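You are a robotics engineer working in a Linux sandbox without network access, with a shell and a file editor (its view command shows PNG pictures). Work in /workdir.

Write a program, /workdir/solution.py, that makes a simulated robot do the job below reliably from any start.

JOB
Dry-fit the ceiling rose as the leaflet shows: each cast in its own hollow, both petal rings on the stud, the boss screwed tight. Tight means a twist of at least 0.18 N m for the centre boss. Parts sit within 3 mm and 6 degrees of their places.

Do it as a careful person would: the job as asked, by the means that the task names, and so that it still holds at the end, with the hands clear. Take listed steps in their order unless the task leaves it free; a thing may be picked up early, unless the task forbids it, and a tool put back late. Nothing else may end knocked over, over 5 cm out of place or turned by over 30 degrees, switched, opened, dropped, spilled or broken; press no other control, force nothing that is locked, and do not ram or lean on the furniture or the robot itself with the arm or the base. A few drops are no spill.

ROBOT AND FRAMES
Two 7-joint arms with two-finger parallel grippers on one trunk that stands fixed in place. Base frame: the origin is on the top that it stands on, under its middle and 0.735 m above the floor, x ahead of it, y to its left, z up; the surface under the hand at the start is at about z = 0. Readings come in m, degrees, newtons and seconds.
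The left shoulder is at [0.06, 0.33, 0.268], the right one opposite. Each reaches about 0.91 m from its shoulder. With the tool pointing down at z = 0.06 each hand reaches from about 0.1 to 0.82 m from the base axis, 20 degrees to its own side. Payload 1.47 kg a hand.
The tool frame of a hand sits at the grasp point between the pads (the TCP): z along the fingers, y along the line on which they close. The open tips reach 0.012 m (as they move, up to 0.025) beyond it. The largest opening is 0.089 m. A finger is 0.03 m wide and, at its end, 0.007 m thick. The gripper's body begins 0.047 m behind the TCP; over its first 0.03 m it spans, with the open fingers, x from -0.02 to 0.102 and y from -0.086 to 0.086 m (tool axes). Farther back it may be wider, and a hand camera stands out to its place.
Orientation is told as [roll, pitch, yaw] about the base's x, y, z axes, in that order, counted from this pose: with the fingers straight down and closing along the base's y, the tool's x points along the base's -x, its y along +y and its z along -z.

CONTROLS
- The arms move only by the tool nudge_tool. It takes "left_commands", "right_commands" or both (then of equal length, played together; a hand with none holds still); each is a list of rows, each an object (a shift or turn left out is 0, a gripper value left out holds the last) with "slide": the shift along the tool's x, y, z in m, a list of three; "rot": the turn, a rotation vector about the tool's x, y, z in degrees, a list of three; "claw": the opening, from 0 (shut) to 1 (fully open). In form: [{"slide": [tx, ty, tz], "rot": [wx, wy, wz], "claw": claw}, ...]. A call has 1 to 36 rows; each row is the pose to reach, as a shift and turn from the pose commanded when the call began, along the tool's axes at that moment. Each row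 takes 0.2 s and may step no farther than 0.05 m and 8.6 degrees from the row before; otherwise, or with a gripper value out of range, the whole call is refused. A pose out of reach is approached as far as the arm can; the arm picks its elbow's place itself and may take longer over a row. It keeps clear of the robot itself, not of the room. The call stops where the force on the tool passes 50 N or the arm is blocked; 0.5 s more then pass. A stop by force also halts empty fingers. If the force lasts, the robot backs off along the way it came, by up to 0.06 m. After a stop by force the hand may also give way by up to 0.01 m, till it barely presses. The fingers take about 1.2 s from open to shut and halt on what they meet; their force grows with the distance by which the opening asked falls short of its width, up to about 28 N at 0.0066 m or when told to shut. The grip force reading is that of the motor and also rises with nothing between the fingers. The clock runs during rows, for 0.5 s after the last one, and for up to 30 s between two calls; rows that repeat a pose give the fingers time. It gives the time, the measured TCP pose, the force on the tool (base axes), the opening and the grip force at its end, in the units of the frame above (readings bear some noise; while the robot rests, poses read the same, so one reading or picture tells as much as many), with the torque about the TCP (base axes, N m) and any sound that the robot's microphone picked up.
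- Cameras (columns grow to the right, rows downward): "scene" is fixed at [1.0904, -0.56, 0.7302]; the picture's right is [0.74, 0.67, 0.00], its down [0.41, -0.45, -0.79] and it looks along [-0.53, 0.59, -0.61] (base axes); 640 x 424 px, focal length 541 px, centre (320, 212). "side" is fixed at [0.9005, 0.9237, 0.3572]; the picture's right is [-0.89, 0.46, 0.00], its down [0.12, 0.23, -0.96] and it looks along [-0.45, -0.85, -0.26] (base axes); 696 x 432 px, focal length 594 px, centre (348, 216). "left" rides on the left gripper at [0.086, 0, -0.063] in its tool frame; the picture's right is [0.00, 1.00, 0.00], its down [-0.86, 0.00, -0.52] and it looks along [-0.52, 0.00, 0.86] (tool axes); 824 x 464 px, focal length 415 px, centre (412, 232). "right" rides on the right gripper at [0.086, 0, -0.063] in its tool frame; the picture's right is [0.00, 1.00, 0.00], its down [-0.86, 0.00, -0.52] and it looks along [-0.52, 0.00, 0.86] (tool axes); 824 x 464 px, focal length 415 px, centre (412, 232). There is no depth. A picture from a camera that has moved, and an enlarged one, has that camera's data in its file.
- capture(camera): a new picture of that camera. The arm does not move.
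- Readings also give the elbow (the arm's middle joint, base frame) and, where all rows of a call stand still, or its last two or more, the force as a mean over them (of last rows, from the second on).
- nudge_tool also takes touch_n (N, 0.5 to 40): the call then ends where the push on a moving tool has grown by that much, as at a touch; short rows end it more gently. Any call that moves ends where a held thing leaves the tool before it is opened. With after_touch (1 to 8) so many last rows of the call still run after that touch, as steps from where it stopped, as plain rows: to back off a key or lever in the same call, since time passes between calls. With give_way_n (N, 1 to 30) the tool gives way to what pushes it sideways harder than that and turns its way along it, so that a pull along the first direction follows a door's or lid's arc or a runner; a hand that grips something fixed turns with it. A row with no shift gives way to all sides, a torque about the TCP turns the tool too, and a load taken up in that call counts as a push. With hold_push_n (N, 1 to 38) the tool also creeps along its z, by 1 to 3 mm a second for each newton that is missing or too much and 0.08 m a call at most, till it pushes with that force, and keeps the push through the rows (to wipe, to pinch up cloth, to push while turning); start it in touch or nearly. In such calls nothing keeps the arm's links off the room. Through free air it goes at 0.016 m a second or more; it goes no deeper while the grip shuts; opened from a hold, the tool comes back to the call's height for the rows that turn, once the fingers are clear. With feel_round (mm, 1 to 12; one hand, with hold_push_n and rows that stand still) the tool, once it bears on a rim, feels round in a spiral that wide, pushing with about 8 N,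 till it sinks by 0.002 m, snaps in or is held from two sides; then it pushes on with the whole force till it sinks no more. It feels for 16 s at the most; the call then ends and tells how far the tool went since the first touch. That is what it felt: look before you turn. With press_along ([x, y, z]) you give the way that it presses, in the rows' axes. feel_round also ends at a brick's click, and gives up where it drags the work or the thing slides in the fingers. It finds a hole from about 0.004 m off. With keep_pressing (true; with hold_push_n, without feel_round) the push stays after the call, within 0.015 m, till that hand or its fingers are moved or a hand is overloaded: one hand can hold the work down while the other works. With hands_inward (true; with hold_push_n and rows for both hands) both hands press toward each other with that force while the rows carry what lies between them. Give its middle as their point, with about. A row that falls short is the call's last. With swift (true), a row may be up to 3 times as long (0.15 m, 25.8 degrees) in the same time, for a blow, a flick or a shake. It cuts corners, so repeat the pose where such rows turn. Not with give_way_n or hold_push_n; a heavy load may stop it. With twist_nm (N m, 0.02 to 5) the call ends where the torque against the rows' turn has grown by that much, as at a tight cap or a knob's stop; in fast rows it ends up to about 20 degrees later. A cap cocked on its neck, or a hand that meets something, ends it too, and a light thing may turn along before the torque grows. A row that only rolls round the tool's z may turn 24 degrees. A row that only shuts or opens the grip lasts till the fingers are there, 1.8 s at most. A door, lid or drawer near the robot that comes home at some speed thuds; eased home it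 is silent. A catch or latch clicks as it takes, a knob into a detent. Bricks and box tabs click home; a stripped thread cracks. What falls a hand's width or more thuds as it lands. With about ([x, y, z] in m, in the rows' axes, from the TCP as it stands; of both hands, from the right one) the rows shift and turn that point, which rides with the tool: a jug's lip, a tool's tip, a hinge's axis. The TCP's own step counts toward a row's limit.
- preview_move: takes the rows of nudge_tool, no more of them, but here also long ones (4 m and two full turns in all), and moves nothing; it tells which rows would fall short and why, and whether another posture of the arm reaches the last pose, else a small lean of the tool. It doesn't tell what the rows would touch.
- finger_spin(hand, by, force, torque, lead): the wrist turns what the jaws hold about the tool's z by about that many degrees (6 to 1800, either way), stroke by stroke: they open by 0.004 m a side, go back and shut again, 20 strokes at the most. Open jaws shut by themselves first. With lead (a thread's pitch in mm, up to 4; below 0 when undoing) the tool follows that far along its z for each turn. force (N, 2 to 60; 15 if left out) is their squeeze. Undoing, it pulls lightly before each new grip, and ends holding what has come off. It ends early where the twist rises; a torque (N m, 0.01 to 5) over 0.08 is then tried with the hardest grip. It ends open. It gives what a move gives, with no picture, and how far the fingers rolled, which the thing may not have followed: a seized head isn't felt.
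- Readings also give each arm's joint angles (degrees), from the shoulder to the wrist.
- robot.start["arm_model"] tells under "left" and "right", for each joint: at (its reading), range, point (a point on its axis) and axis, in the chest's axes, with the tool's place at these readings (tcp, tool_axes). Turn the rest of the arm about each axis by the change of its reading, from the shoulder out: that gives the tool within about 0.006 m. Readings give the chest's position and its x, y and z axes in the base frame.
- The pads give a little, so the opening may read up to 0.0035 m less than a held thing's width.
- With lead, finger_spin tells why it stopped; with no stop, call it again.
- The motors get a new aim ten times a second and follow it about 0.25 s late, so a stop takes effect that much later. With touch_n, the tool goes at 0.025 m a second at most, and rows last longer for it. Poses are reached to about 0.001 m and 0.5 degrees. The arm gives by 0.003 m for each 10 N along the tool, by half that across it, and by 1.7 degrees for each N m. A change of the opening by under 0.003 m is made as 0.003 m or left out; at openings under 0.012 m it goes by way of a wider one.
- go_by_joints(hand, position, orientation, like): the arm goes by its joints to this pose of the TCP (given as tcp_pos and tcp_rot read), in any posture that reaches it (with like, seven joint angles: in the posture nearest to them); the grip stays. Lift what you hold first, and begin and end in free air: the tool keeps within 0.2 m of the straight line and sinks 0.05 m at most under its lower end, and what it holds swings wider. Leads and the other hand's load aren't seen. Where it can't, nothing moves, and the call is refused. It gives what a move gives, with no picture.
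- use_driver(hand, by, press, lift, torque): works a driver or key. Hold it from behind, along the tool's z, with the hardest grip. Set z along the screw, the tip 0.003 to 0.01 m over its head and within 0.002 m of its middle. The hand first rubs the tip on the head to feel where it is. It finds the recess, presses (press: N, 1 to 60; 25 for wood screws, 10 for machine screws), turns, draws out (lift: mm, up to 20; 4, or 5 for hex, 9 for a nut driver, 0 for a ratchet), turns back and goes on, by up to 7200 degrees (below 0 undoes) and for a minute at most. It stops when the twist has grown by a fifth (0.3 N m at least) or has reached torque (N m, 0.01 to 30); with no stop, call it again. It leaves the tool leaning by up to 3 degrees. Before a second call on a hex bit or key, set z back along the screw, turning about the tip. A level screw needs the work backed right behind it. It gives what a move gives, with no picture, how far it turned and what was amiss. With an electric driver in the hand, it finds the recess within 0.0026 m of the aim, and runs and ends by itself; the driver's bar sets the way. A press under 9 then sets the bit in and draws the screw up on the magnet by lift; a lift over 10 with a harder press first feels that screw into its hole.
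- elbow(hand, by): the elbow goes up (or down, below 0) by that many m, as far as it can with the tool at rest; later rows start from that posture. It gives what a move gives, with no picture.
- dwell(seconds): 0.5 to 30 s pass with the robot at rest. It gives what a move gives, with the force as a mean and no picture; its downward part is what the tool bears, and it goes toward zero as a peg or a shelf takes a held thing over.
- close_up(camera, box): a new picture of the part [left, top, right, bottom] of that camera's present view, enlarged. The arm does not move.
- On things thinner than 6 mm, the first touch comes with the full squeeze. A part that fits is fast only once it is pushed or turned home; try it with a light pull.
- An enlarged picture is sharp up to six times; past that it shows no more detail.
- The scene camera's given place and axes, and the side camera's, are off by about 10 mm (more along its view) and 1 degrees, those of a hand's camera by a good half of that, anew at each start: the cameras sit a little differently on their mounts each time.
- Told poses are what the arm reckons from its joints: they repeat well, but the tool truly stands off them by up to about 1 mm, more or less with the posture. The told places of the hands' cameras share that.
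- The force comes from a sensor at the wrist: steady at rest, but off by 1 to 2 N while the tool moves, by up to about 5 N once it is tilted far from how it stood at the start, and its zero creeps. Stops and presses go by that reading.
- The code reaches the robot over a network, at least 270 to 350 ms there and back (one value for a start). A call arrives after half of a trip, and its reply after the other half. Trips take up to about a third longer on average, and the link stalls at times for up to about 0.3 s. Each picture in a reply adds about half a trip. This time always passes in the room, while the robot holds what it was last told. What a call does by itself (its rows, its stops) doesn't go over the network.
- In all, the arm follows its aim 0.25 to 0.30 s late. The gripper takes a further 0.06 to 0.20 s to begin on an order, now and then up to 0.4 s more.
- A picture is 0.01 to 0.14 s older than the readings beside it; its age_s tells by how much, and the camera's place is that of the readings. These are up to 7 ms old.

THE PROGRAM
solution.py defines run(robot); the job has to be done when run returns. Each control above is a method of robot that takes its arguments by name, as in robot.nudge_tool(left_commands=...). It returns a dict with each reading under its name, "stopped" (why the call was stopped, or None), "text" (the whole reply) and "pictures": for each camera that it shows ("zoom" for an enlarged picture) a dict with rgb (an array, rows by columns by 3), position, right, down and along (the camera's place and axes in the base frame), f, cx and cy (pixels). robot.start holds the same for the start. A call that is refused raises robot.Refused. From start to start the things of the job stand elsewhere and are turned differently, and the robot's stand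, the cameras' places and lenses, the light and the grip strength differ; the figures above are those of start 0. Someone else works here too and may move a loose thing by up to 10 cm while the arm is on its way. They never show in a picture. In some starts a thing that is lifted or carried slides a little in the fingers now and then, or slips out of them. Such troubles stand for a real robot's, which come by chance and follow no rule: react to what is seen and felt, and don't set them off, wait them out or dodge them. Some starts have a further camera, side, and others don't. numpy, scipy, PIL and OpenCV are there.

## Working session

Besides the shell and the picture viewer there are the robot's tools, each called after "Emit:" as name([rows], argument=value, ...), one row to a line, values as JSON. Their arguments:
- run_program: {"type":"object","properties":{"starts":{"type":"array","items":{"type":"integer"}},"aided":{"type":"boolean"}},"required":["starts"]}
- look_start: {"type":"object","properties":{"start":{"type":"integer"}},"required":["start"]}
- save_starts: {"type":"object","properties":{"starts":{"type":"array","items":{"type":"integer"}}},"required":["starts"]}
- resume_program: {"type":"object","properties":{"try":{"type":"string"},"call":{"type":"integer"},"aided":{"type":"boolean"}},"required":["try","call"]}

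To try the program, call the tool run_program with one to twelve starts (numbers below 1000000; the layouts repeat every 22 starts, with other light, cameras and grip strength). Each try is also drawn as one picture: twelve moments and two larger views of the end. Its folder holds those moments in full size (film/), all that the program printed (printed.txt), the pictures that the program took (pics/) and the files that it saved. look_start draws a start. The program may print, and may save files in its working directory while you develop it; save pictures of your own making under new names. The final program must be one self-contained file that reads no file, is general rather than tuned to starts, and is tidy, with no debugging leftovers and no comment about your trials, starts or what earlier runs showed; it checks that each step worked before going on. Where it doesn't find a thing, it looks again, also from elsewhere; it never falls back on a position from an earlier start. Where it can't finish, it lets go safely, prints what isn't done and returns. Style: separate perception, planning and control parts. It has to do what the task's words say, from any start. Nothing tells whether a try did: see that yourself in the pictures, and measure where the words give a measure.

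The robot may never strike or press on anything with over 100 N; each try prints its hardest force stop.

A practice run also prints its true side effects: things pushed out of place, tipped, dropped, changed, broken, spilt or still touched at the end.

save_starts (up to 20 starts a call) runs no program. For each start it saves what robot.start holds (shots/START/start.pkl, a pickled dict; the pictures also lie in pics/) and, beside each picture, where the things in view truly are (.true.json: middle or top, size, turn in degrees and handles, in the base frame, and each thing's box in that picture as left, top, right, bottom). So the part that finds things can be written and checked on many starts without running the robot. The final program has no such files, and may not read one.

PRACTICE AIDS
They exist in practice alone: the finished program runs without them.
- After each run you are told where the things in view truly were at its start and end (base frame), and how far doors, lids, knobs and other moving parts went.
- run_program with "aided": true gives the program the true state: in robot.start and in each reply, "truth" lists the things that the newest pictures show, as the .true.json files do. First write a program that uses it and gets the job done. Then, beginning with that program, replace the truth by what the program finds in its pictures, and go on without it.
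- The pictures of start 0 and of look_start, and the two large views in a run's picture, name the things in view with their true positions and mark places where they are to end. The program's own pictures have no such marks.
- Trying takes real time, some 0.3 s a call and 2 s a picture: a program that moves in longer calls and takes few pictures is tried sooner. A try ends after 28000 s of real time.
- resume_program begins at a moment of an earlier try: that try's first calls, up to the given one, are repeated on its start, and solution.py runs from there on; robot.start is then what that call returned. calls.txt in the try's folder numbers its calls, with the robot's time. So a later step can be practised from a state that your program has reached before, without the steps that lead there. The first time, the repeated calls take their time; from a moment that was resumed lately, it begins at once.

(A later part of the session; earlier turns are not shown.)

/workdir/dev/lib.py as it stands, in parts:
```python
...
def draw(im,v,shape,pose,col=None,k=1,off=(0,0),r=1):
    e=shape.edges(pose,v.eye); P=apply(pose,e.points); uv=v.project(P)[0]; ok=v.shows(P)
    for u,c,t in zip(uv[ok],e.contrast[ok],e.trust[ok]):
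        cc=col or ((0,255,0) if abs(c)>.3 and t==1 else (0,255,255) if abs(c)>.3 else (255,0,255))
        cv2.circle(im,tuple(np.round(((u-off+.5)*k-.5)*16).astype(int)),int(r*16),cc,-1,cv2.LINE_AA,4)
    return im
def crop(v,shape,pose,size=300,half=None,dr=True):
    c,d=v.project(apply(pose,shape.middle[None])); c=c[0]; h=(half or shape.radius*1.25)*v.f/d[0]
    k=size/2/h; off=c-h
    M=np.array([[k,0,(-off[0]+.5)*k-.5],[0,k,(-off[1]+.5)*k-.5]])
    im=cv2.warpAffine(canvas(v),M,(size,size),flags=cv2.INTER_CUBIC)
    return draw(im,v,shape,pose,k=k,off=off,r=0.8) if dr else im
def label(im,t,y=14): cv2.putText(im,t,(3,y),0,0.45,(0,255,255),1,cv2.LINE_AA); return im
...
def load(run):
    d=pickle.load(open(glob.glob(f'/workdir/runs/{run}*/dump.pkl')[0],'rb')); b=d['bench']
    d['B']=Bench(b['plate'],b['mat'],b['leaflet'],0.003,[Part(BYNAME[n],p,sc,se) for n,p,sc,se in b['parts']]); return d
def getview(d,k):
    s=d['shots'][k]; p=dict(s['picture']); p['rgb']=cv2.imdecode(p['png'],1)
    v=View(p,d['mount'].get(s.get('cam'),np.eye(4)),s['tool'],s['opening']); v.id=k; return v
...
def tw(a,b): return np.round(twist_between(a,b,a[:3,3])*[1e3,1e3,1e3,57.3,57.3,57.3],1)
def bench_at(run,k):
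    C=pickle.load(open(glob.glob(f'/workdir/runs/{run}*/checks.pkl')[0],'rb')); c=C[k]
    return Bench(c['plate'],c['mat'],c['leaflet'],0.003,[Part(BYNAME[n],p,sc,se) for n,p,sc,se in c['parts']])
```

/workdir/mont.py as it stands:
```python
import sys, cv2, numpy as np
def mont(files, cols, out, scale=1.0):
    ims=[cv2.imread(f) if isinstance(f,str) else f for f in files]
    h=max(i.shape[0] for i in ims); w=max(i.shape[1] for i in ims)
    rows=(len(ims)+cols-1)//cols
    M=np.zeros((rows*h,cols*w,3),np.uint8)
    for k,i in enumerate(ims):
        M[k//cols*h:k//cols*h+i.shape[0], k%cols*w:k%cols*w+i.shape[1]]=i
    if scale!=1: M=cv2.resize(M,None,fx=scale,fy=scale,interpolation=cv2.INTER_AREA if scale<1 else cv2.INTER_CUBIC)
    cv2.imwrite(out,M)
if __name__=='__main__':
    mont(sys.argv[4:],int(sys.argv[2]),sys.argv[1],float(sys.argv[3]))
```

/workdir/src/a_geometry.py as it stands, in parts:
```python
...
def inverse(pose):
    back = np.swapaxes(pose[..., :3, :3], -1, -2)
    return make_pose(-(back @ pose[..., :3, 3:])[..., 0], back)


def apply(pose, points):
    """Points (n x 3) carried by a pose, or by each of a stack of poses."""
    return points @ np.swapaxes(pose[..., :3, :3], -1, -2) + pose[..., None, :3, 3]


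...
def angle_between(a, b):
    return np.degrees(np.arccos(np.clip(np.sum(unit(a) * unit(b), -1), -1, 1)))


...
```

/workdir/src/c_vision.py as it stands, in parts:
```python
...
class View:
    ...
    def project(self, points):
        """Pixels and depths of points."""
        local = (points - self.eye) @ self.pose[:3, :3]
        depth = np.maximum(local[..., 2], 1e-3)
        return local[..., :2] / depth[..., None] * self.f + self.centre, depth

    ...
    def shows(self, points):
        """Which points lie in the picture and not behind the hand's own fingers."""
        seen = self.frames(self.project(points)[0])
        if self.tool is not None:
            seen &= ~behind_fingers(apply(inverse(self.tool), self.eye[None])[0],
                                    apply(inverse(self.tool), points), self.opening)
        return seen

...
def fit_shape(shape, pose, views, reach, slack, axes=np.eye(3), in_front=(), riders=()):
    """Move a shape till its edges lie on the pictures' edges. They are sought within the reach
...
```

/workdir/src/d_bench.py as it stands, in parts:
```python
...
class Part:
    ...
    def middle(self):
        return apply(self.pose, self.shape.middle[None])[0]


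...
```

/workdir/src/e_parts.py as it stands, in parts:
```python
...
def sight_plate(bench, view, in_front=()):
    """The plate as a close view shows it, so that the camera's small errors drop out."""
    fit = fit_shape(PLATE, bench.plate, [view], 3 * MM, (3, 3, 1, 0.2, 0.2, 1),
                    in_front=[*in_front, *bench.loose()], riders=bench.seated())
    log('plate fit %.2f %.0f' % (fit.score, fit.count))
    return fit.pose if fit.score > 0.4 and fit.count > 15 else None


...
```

View /workdir/view/a.png

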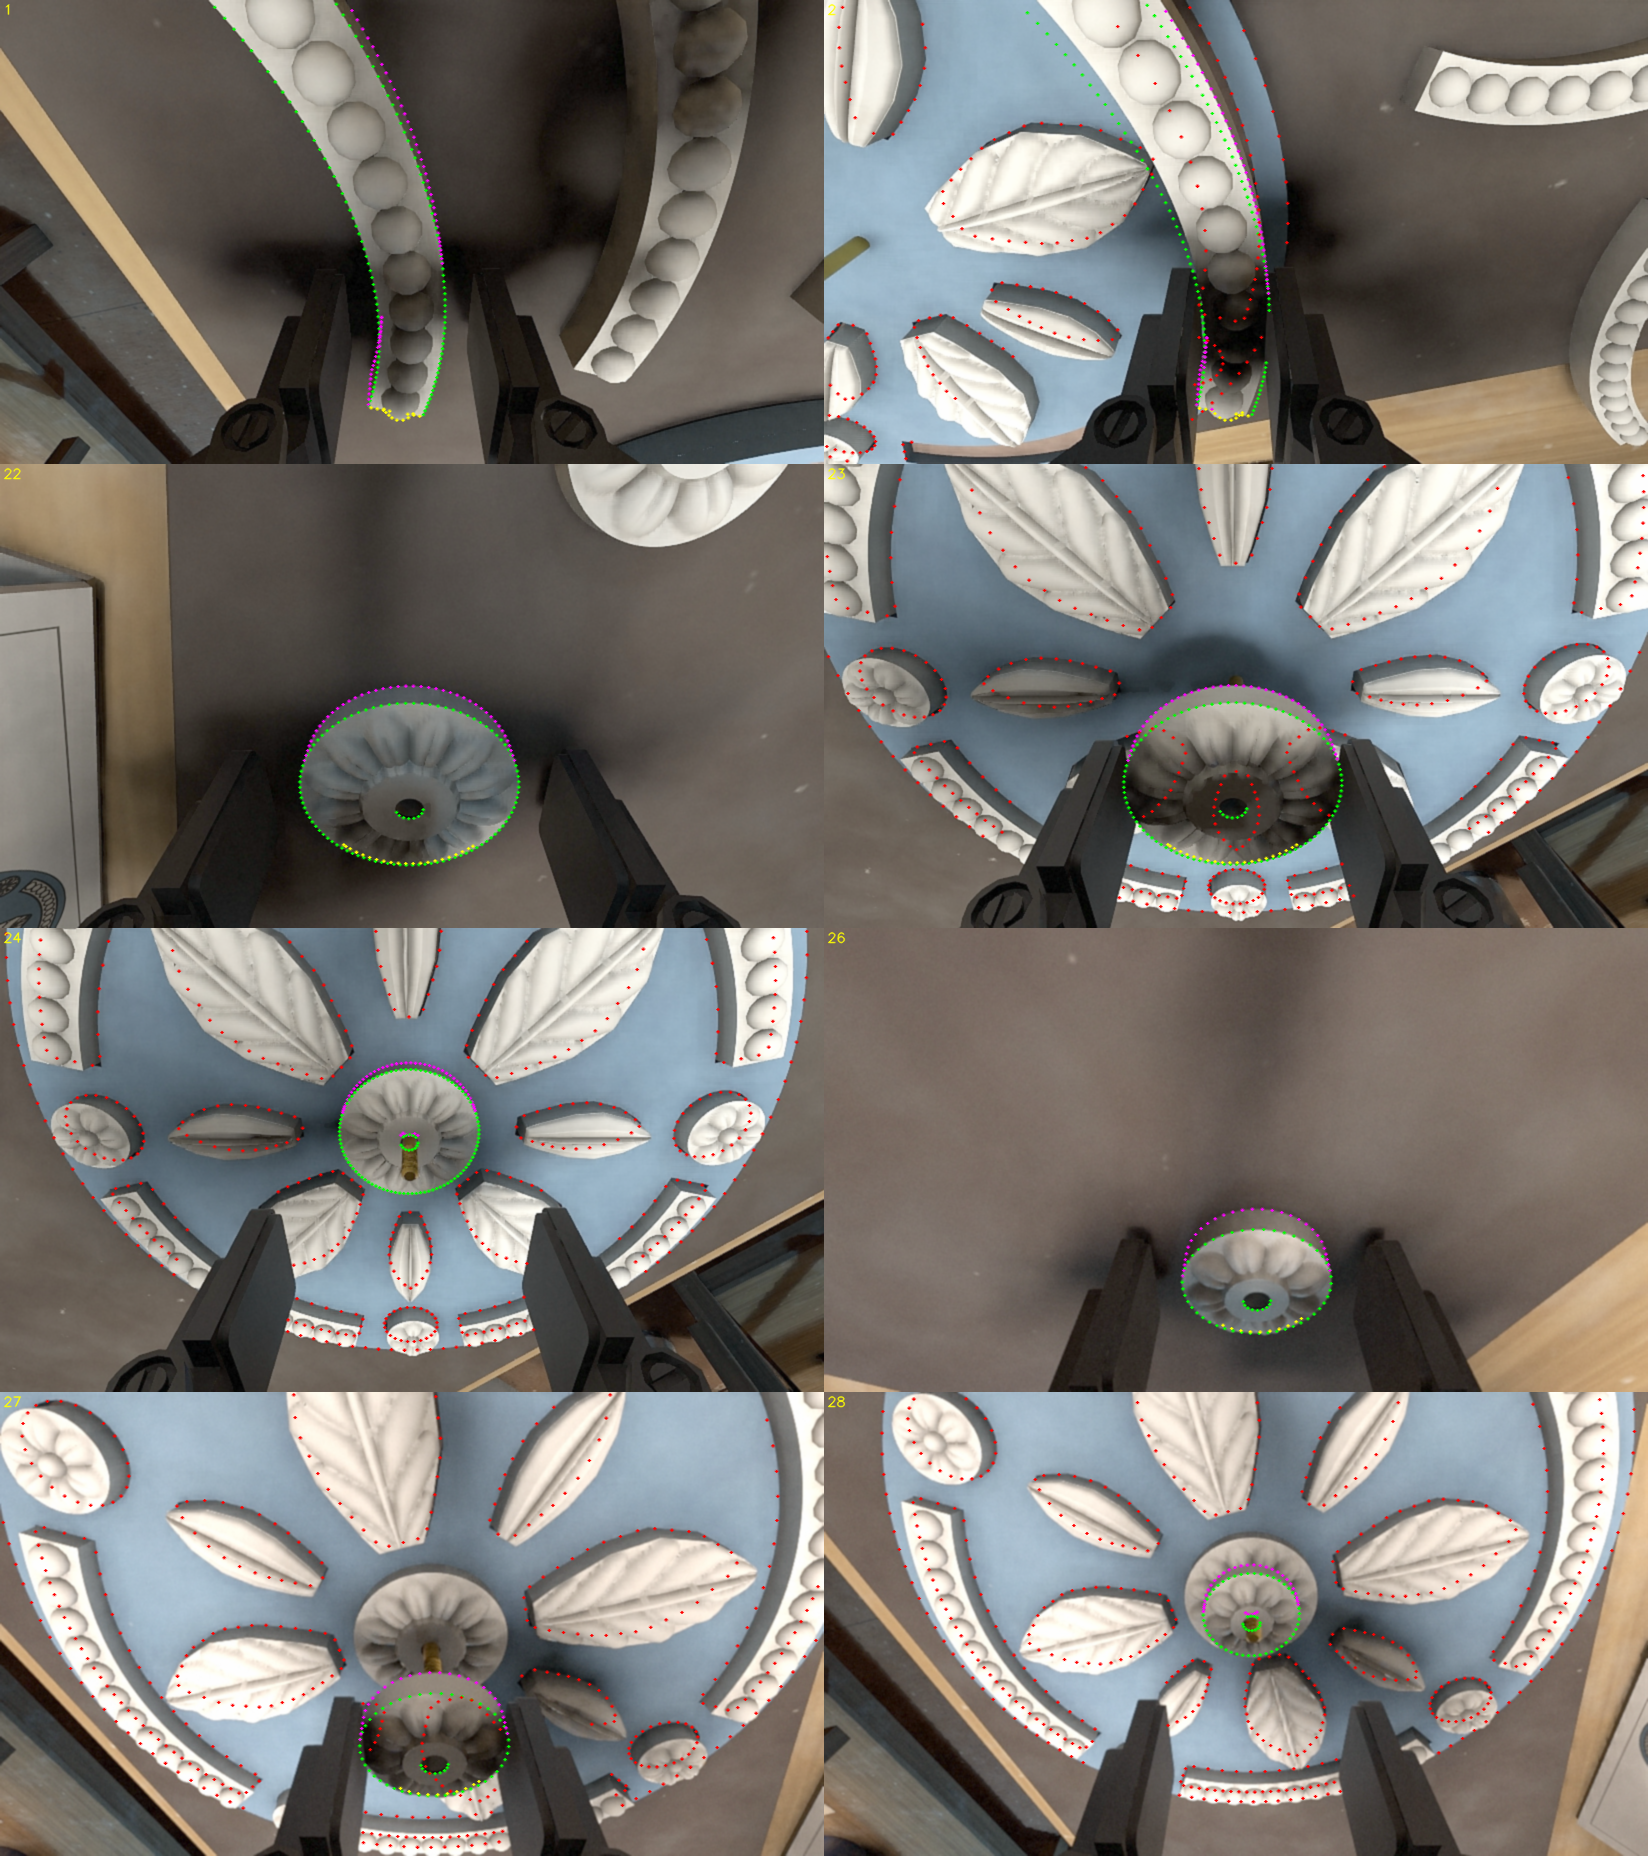

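```bash
cd /workdir; cat > dev/t18.py <<'EOF'
exec(open('/workdir/dev/lib.py').read())
d=load('018'); B=bench_at('018',336)
c=B.plate[:3,3]+0.015*EZ
V=[getview(d,k) for k in range(28,len(d['shots']))]
V=[v for v in V if v.shows(c[None])[0]]; V.sort(key=lambda v:np.linalg.norm(v.eye-c)); V=V[:8]
ims=[]
for v in V:
    pl=sight_plate(B,v)
    if pl is None: continue
    v.pose=B.plate@inverse(pl)@v.pose
    im=crop(v,LARGE_RING,B.plate,400,half=0.04,dr=False); cc,dd=v.project(apply(B.plate,LARGE_RING.middle[None])); h=0.04*v.f/dd[0]
    draw(im,v,LARGE_RING,B.plate,k=200/h,off=cc[0]-h,r=0.6); draw(im,v,SMALL_RING,B.plate@SEATS[SMALL_RING][0],k=200/h,off=cc[0]-h,r=0.6)
    ims.append(label(im,'%d %.0f'%(v.id,angle_between(v.eye-c,EZ))))
for sh in (LARGE_RING,SMALL_RING):
    f=fit_shape(sh,B.plate@SEATS[sh][0],V,2*MM,(2,2,3,.3,.3,1)); print(sh.name,tw(B.plate@SEATS[sh][0],f.pose),f.score)
mont(ims,4,'view/a.png')
EOF
python dev/t18.py
```

```text
   plate fit 0.56 102
   plate fit 0.69 172
   plate fit 0.65 161
   plate fit 0.82 221
   plate fit 0.82 223
   plate fit 0.78 209
   plate fit 0.79 210
   plate fit 0.84 211
large petal ring [ 0.4  0.1  1.5  0.4 -0.4 -0. ] 0.7784590816811643
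small petal ring [ 0.5  0.4  1.6  0.2 -0.1  0. ] 0.597733122928839
```

View /workdir/view/a.png

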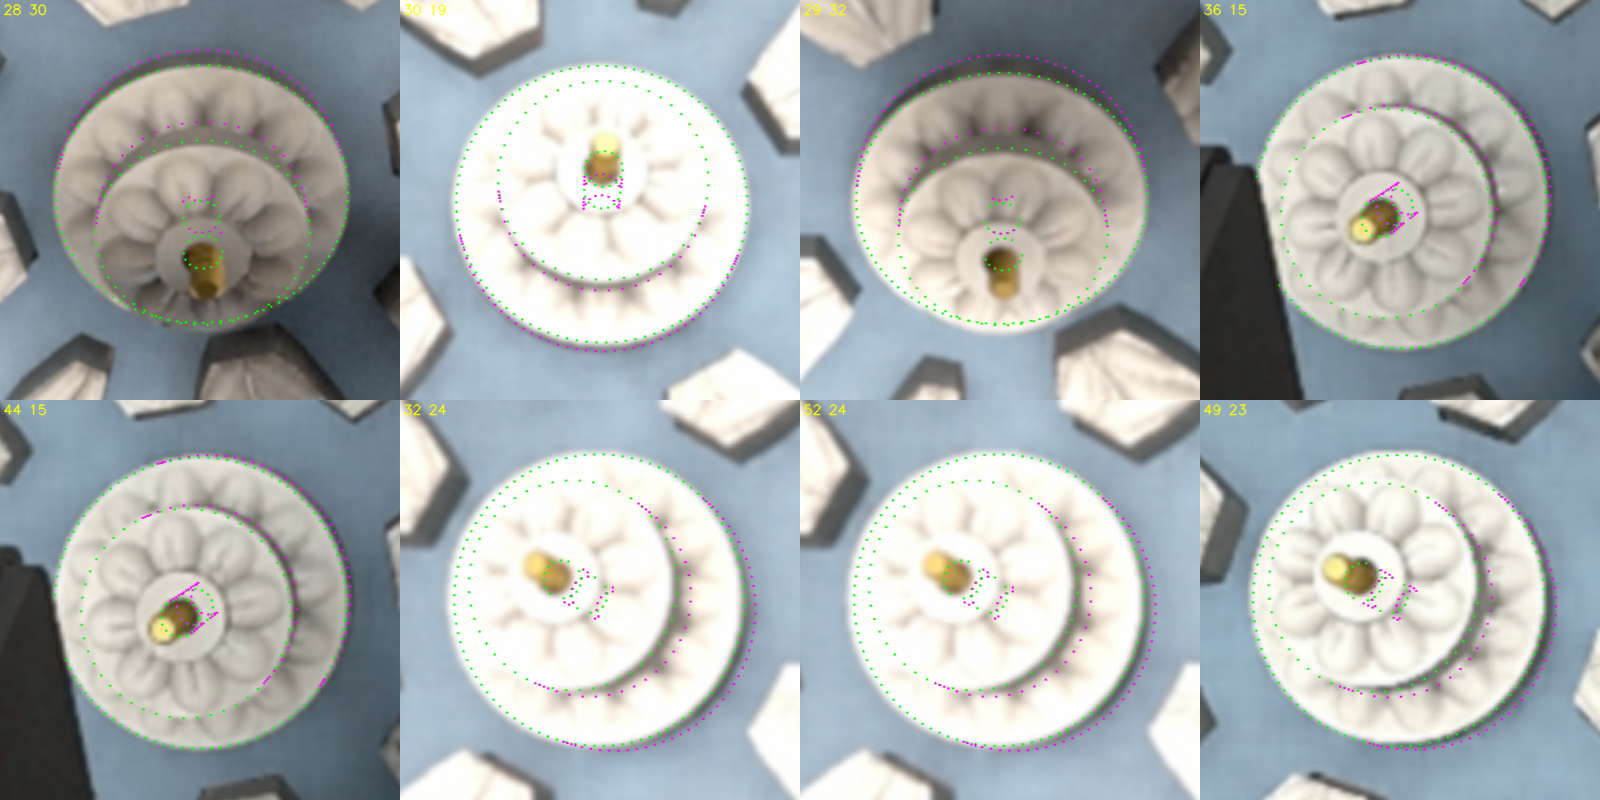

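```bash
cd /workdir; ls; wc -l src/*.py dev/*.py; cat src/a_geometry.py src/b_shapes.py
```

```text
__pycache__
dev
lg
lst.py
mont.py
ortho.py
pics
runs
shots
solution.py
src
start0
view
   119 src/a_geometry.py
   232 src/b_shapes.py
   200 src/c_vision.py
   149 src/d_bench.py
   252 src/e_parts.py
   100 src/f_kinematics.py
   312 src/g_paths.py
   232 src/h_grasps.py
   100 src/j_control.py
   300 src/k_job.py
    36 dev/base.py
    21 dev/core0.py
    14 dev/geo.py
    62 dev/hooks.py
    46 dev/kin0.py
    56 dev/lib.py
    11 dev/m1.py
    85 dev/m2.py
    18 dev/m3.py
    56 dev/m4.py
    22 dev/m5.py
    79 dev/m6.py
    12 dev/m7.py
     9 dev/stub_main.py
     9 dev/stub_resume.py
    14 dev/t1.py
     8 dev/t10.py
     7 dev/t11.py
    38 dev/t12.py
    16 dev/t13.py
     9 dev/t14.py
    16 dev/t15.py
     5 dev/t16.py
     8 dev/t17.py
    16 dev/t18.py
    25 dev/t2.py
    19 dev/t3.py
     7 dev/t4.py
    17 dev/t5.py
    13 dev/t6.py
    28 dev/t7.py
    14 dev/t8.py
     8 dev/t9.py
  2800 total
"""Dry-fit a ceiling rose in the leaflet's order: broad leaves, slim leaves, flowers and beaded
borders into their hollows, the large and the small petal ring onto the stud, and the boss tight.

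The file has five parts: geometry and the things' shapes, perception, planning, control, the job.
Lengths are in metres and angles in degrees; a pose is a 4 x 4 matrix in the base frame.
"""
import functools
import itertools
from dataclasses import dataclass, field, replace

import cv2
import numpy as np
from scipy.optimize import least_squares
from scipy.sparse.csgraph import dijkstra
from scipy.spatial.transform import Rotation

# ======================================================================================
# Geometry
# ======================================================================================

MM = 0.001
EX, EY, EZ = np.eye(3)
HANDS = ("left", "right")


def unit(v):
    return v / np.maximum(np.linalg.norm(v, axis=-1, keepdims=True), 1e-12)


def turn(axis, degrees):
    """Rotation matrices about one axis, for one angle or an array of them."""
    x, y, z = axis
    cross = np.array([[0, -z, y], [z, 0, -x], [-y, x, 0]])
    angle = np.radians(np.asarray(degrees, float))[..., None, None]
    return np.eye(3) + np.sin(angle) * cross + (1 - np.cos(angle)) * (cross @ cross)


def make_pose(position=(0, 0, 0), rotation=np.eye(3)):
    position, rotation = np.asarray(position, float), np.asarray(rotation, float)
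    pose = np.zeros(np.broadcast_shapes(position.shape[:-1], rotation.shape[:-2]) + (4, 4))
    pose[..., :3, :3], pose[..., :3, 3], pose[..., 3, 3] = rotation, position, 1
    return pose


def flat_pose(x, y, z, yaw):
    return make_pose(np.stack(np.broadcast_arrays(x, y, z), -1), turn(EZ, yaw))


def inverse(pose):
    back = np.swapaxes(pose[..., :3, :3], -1, -2)
    return make_pose(-(back @ pose[..., :3, 3:])[..., 0], back)


def apply(pose, points):
    """Points (n x 3) carried by a pose, or by each of a stack of poses."""
    return points @ np.swapaxes(pose[..., :3, :3], -1, -2) + pose[..., None, :3, 3]


def shifted(pose, shift):
    moved = np.array(pose)
    moved[..., :3, 3] += shift
    return moved


def twisted(pose, twist, pivot):
    """The pose after a small motion: a shift, and a turn (radians) about the pivot."""
    rotation = Rotation.from_rotvec(twist[3:]).as_matrix()
    return make_pose(pivot + twist[:3] - rotation @ pivot, rotation) @ pose


def rotation_vector(rotation):
    return Rotation.from_matrix(rotation).as_rotvec()


def angle_between(a, b):
    return np.degrees(np.arccos(np.clip(np.sum(unit(a) * unit(b), -1), -1, 1)))


def tilt_of(pose):
    return angle_between(pose[..., :3, 2], EZ)


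def yaw_of(pose):
    return np.degrees(np.arctan2(pose[..., 1, 0], pose[..., 0, 0]))


def close_poses(poses, pose, distance, degrees):
    """Whether poses lie within a distance and a turn of a pose."""
    cosine = (np.sum(poses[..., :3, :3] * pose[:3, :3], (-1, -2)) - 1) / 2
    return (np.linalg.norm(poses[..., :3, 3] - pose[:3, 3], axis=-1) < distance) & (cosine > np.cos(np.radians(degrees)))


def swing(start, end):
    """The shortest rotation that takes one direction to another."""
    return turn(unit(np.cross(start, end) + 1e-12 * EX), angle_between(start, end))


def arc(radius, degrees):
    angle = np.radians(degrees)
    return radius * np.stack([np.cos(angle), np.sin(angle)], -1)


def circle(radius, count=36):
    return arc(radius, np.arange(count) * 360 / count)


def at_height(outline, z):
    return np.c_[outline, np.broadcast_to(z, len(outline))]


def box_corners(low, high):
    return np.array(list(itertools.product(*zip(low, high))), float)


def box_distance(points, low, high):
    """Signed distance of points from a box along the axes."""
    outside = np.maximum(np.asarray(low) - points, points - np.asarray(high))
    return np.linalg.norm(np.maximum(outside, 0), axis=-1) + np.minimum(outside.max(-1), 0)



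# ======================================================================================
# The things' shapes (drawn in millimetres)
# ======================================================================================

MAT_TOP = 9 * MM
PLATE_TOP = 26 * MM
PLATE_RADIUS = 155 * MM
HOLLOW_DEPTH = 5 * MM
STUD_HEIGHT = 39 * MM
MAT_SIZE = np.array([0.36, 0.90])
LEAFLET_SIZE = np.array([0.30, 0.41])
LEAFLET_LEAN = 30


def along_segments(starts, ends, spacing):
    """Points spread over segments, the segments' directions there, and their numbers."""
    counts = np.maximum(1, np.round(np.linalg.norm(ends - starts, axis=1) / spacing)).astype(int)
    which = np.repeat(np.arange(len(starts)), counts)
    share = np.concatenate([(np.arange(count) + 0.5) / count for count in counts])
    steps = (ends - starts)[which]
    return starts[which] + share[:, None] * steps, unit(steps), which


@dataclass
class Edges:
    """Edge points of a thing in its own frame. Contrast is positive where the side to the
    left of the tangent is the brighter one, and near 0 where that can't be foretold."""
    points: np.ndarray
    tangents: np.ndarray
    contrast: np.ndarray
    trust: np.ndarray


class Sheet:
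    """A flat thing, told from what is round it by a tint (weights of red, green and blue)."""

    def __init__(self, outlines, tint, spacing):
        corners = [at_height(outline, 0) for outline in outlines]
        ahead = [np.roll(outline, -1, 0) for outline in corners]
        self.points, self.tangents, _ = along_segments(np.vstack(corners), np.vstack(ahead), spacing)
        self.inward = np.cross(EZ, self.tangents)
        self.tint = np.array(tint, np.float32)
        self.middle = np.zeros(3)

    def edges(self, pose, eye):
        ones = np.ones(len(self.points))
        return Edges(self.points, self.tangents, ones, ones)


class Solid:
    """A white part, made of lofts: stacks of (outline, height). Its body is known exactly,
    its relief roughly. It stands on z = 0 and points along x."""

    CELL = 0.4 * MM
    STEPS = np.array([1, 1.8, 2.8, 4, 5.5, 7, 9, 12, 15, 19, 24, 30, 38]) * MM
    tint = None

    def __init__(self, name, body, relief=(), hole=0, grip_lines=(), wall=14, petals=0):
        self.name, self.wall, self.petals = name, wall * MM, petals
        self.grip_lines = [(np.array([x, y, 0]) * MM, way, width * MM) for x, y, way, width in grip_lines]
        self.is_round = not grip_lines
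        self.likenesses = (petals or 12) if self.is_round else 1  # turns in which it sits alike
        self.slides = [np.eye(4)]  # moves that leave it looking much the same
        lofts = [np.array([at_height(*level) for level in loft]) * MM for loft in (body, *relief)]
        self.corners = np.vstack([loft.reshape(-1, 3) for loft in lofts])
        self.low, self.high = self.corners.min(0), self.corners.max(0)
        self.middle = (self.low + self.high) / 2
        self.radius = np.linalg.norm(self.corners - self.middle, axis=1).max()
        self._draw_heights(lofts, hole)
        table = [self._loft_edges(loft, 0.3 if k else 1.0) for k, loft in enumerate(lofts)]
        table[1:] = [rows[rows[:, 2] > rows[0, 2] + 0.5 * MM] for rows in table[1:]]
        if hole:
            bore = np.array([at_height(circle(hole * MM, 16)[::-1], z) for z in (0, self.high[2])])
            table.append(self._loft_edges(bore, 1.0))
        table = np.vstack(table)
        self.points, self.tangents, self.left, self.right = np.split(table[:, :12], 4, axis=1)
        self.trust = table[:, 12]
        self.crease = (angle_between(self.left, self.right) > 60) & (self.trust == 1)
        self.skin, self.skin_normals = self._spread_over_skin()
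        self.petal_rings = [(share * self.high[0], self.high[2] - 1.5 * MM) for share in (0.5, 0.6, 0.7)]
        outside = np.vstack([self.points, self.corners])
        self.shell = outside[np.unique(np.round(outside / (7 * MM)), axis=0, return_index=True)[1]]

    @staticmethod
    def _loft_edges(rings, trust):
        """Rows of point, tangent, the normals of the faces left and right of it, and trust."""
        ahead = np.roll(rings, -1, 1)
        walls = unit(np.cross(ahead[1:] - rings[:-1], rings[1:] - ahead[:-1]))
        cap = np.broadcast_to(EZ, walls[:1].shape)
        starts, ends, left, right = (np.concatenate(pieces).reshape(-1, 3) for pieces in (
            (rings, rings[:-1]), (ahead, rings[1:]),
            (walls, cap, np.roll(walls, 1, 1)), (-cap, walls, walls)))
        points, tangents, which = along_segments(starts, ends, 2 * MM)
        return np.c_[points, tangents, left[which], right[which], np.full(len(points), trust)]

    def _cells(self, xy):
        return (xy - self.low[:2]) / self.CELL + 3

    def _draw_heights(self, lofts, hole):
        self.heights = np.zeros((self._cells(self.high[:2])[::-1] + 4).astype(int), np.float32)
        slices = [a + (b - a) * share for loft in lofts for a, b in zip(loft, loft[1:])
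                  for share in np.linspace(0, 1, 7)]
        slices.sort(key=lambda ring: ring[0, 2])
        for ring in slices + [at_height(circle(hole * MM), 0)] * bool(hole):
            outline = np.round(self._cells(ring[:, :2]) * 16).astype(np.int32)
            cv2.fillPoly(self.heights, [outline], float(ring[0, 2]), shift=4)
        self.core = cv2.erode(self.heights, np.ones((5, 5))) - 0.4 * MM

    def _spread_over_skin(self):
        """Points all over the surface, with normals as long as the areas that they stand for."""
        stride = int(np.sqrt(np.count_nonzero(self.heights) / 70))
        inside = (self.heights > 0).astype(np.float32)
        smooth = cv2.blur(self.heights, (stride, stride)) / (cv2.blur(inside, (stride, stride)) + 1e-6)
        slope_y, slope_x = np.gradient(smooth, self.CELL)
        rows, columns = (stride * k + stride // 2 for k in np.nonzero(inside[stride // 2::stride, stride // 2::stride]))
        xy = (np.c_[columns, rows] - 3) * self.CELL + self.low[:2]
        area = (stride * self.CELL) ** 2
        tops = np.c_[-slope_x[rows, columns], -slope_y[rows, columns], np.ones(len(xy))] * area
        foot = np.flatnonzero((self.points[:, 2] == 0) & (self.trust == 1))
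        length = np.linalg.norm(np.diff(self.points[foot], axis=0), axis=1).clip(0, 4 * MM).mean()
        foot = foot[::2]
        sides = self.left[foot] * length * self.wall
        points = [at_height(xy, self.heights[rows, columns]), at_height(xy, 0),
                  self.points[foot] + 0.25 * self.wall * EZ, self.points[foot] + 0.75 * self.wall * EZ]
        return np.vstack(points), np.vstack([tops, np.tile(-EZ * area, (len(xy), 1)), sides, sides])

    def _meets_itself(self, points, directions):
        probes = points[:, None] + directions[:, None] * self.STEPS[:, None]
        cells = np.round(self._cells(probes[..., :2])).astype(int)
        rows, columns = self.core.shape
        roof = self.core[cells[..., 1].clip(0, rows - 1), cells[..., 0].clip(0, columns - 1)]
        return ((probes[..., 2] > 0.4 * MM) & (probes[..., 2] < roof)).any(1)

    def edges(self, pose, eye):
        """The outline and the creases that show from the eye, lit from above."""
        to_eye = unit(pose[:3, :3].T @ (eye - pose[:3, 3]) - self.points)
        left, right = (np.sum(face * to_eye, 1) > 0 for face in (self.left, self.right))
        k = np.flatnonzero((left != right) | (left & right & self.crease))
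        hidden = self._meets_itself(self.points[k], to_eye[k])
        hidden |= (left != right)[k] & self._meets_itself(self.points[k], -to_eye[k])
        k = k[~hidden]
        light = [faces[k] * np.clip(1.4 * normals[k] @ pose[2, :3], 0, 1)
                 for faces, normals in ((left, self.left), (right, self.right))]
        return Edges(self.points[k], self.tangents[k], light[0] - light[1], self.trust[k])

    def lowest(self, rotation):
        """How far the part reaches below its origin in these attitudes."""
        return (rotation[..., 2, :] @ self.corners.T).min(-1)


def leaf_outline(xs, half_widths):
    side = np.c_[xs, half_widths]
    return np.vstack([side * [1, -1], side[::-1]])


def band_outline(inner, outer, half_angle):
    angles = np.linspace(-half_angle, half_angle, 17)
    return np.vstack([arc(outer, angles), arc(inner, angles[::-1])])


def turned_shape(profile, count=36, centre=(0, 0)):
    return [(circle(radius, count) + centre, z) for radius, z in profile]


def leaf(name, outline, pillow, grip_x):
    length, width = np.ptp(outline, axis=0)
    relief = [(outline * scale, z) for *scale, z in pillow]
    return Solid(name, [(outline, 0), (outline, 14)], [relief],
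                 grip_lines=[(grip_x, 0, 90, width), (0, 0, 0, length)])


def petal_ring(name, radius, hub, petals):
    relief = turned_shape([(radius - 1.5, 8), (radius - 4, 10.5), (0.68 * radius, 12), (hub, 12)])
    return Solid(name, turned_shape([(radius, 0), (radius, 8)], 48),
                 [relief, turned_shape([(hub, 11), (hub, 13)], 24)], hole=3.6, wall=8, petals=petals)


def beaded_border():
    outline = band_outline(126, 144, 32) - (135, 0)
    bead = [(5.8, 14), (5.1, 17), (3.3, 19), (1, 20)]
    beads = [turned_shape(bead, 10, centre - (135, 0)) for centre in arc(135, (np.arange(12) - 5.5) * 64 / 12)]
    lines = [(*(arc(134.55, angle) - (135, 0)), angle, 18.9) for angle in (0, -8, 8, -16, 16, -25, 25)]
    border = Solid("beaded border", [(outline, 0), (outline, 14)], beads, grip_lines=lines)
    border.slides = [flat_pose(*(arc(135 * MM, angle) - (135 * MM, 0)), 0, angle) for angle in (0, -3, 3, -6, 6)]
    border.trust *= np.where(border.trust < 1, 0.4, np.where(np.abs(border.tangents[:, 0]) > 0.8, 4, 1))
    return border


BROAD_LEAF = leaf("broad leaf", leaf_outline([-37, -29.8, -10.4, 5.8, 22.4, 37], [7.5, 11.4, 19.3, 21, 15.1, 2.2]),
                  [(1, 1, 14), (0.92, 0.78, 17), (0.55, 0.4, 20)], 2)
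SLIM_LEAF = leaf("slim leaf", leaf_outline([-26, -20.5, -7.4, 4.2, 16, 26], [3.8, 5.9, 9.66, 10.5, 7.5, 1.1]),
                 [(1, 1, 14), (0.86, 0.8, 17.5), (0.45, 0.5, 20.3)], 1)
FLOWER = Solid("flower", turned_shape([(15, 0), (15, 14)]),
               [turned_shape([(14, 14), (12.5, 16.3), (9, 18), (2, 19)], 24)], petals=6)
BORDER = beaded_border()
LARGE_RING = petal_ring("large petal ring", 29, 12.2, 12)
SMALL_RING = petal_ring("small petal ring", 20, 8.4, 8)
BOSS = Solid("boss", turned_shape([(12.8, 0), (13.7, 6), (13.7, 15), (12.3, 20), (10.3, 24), (7, 28.5),
                                   (3.5, 31), (0.5, 32)], 24), wall=17)

QUARTERS = np.arange(4) * 90
SEATS = {  # in the plate's frame, in the order of the leaflet's steps
    BROAD_LEAF: flat_pose(*arc(76 * MM, QUARTERS).T, -HOLLOW_DEPTH, QUARTERS),
    SLIM_LEAF: flat_pose(*arc(73 * MM, QUARTERS + 45).T, -HOLLOW_DEPTH, QUARTERS + 45),
    FLOWER: flat_pose(*arc(131 * MM, QUARTERS + 45).T, -HOLLOW_DEPTH, QUARTERS + 45),
    BORDER: flat_pose(*arc(135 * MM, QUARTERS).T, -HOLLOW_DEPTH, QUARTERS),
    LARGE_RING: flat_pose(0, 0, 0, 0)[None],
    SMALL_RING: flat_pose(0, 0, 13 * MM, 0)[None],
    BOSS: flat_pose(0, 0, 26 * MM, 0)[None],
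}


def plate_sheet():
    hollows = [
        (leaf_outline([38.2, 48.8, 65, 82, 99, 113.6], [7.9, 13.5, 20, 21.8, 15.7, 2.6]), 0),
        (leaf_outline([46.2, 56.8, 65.7, 77.2, 89.3, 99.5], [4.5, 8, 10.5, 11.3, 8.2, 1.5]), 45),
        (circle(15.8, 24) + (131, 0), 45),
        (band_outline(125.2, 144.8, 32.32), 0)]
    outlines = [outline[::-1] @ turn(EZ, angle + quarter)[:2, :2].T * MM
                for outline, angle in hollows for quarter in QUARTERS]
    return Sheet([circle(PLATE_RADIUS, 120), *outlines], (-0.3, 0, 1), 6 * MM)


def rectangle(size):
    return np.array([[-1, -1], [1, -1], [1, 1], [-1, 1]]) * size / 2


PLATE = plate_sheet()
MAT = Sheet([rectangle(MAT_SIZE)[::-1]], (1, 0, -0.7), 12 * MM)
LEAFLET = Sheet([rectangle(LEAFLET_SIZE)], (-0.3, 0, 1), 8 * MM)
```

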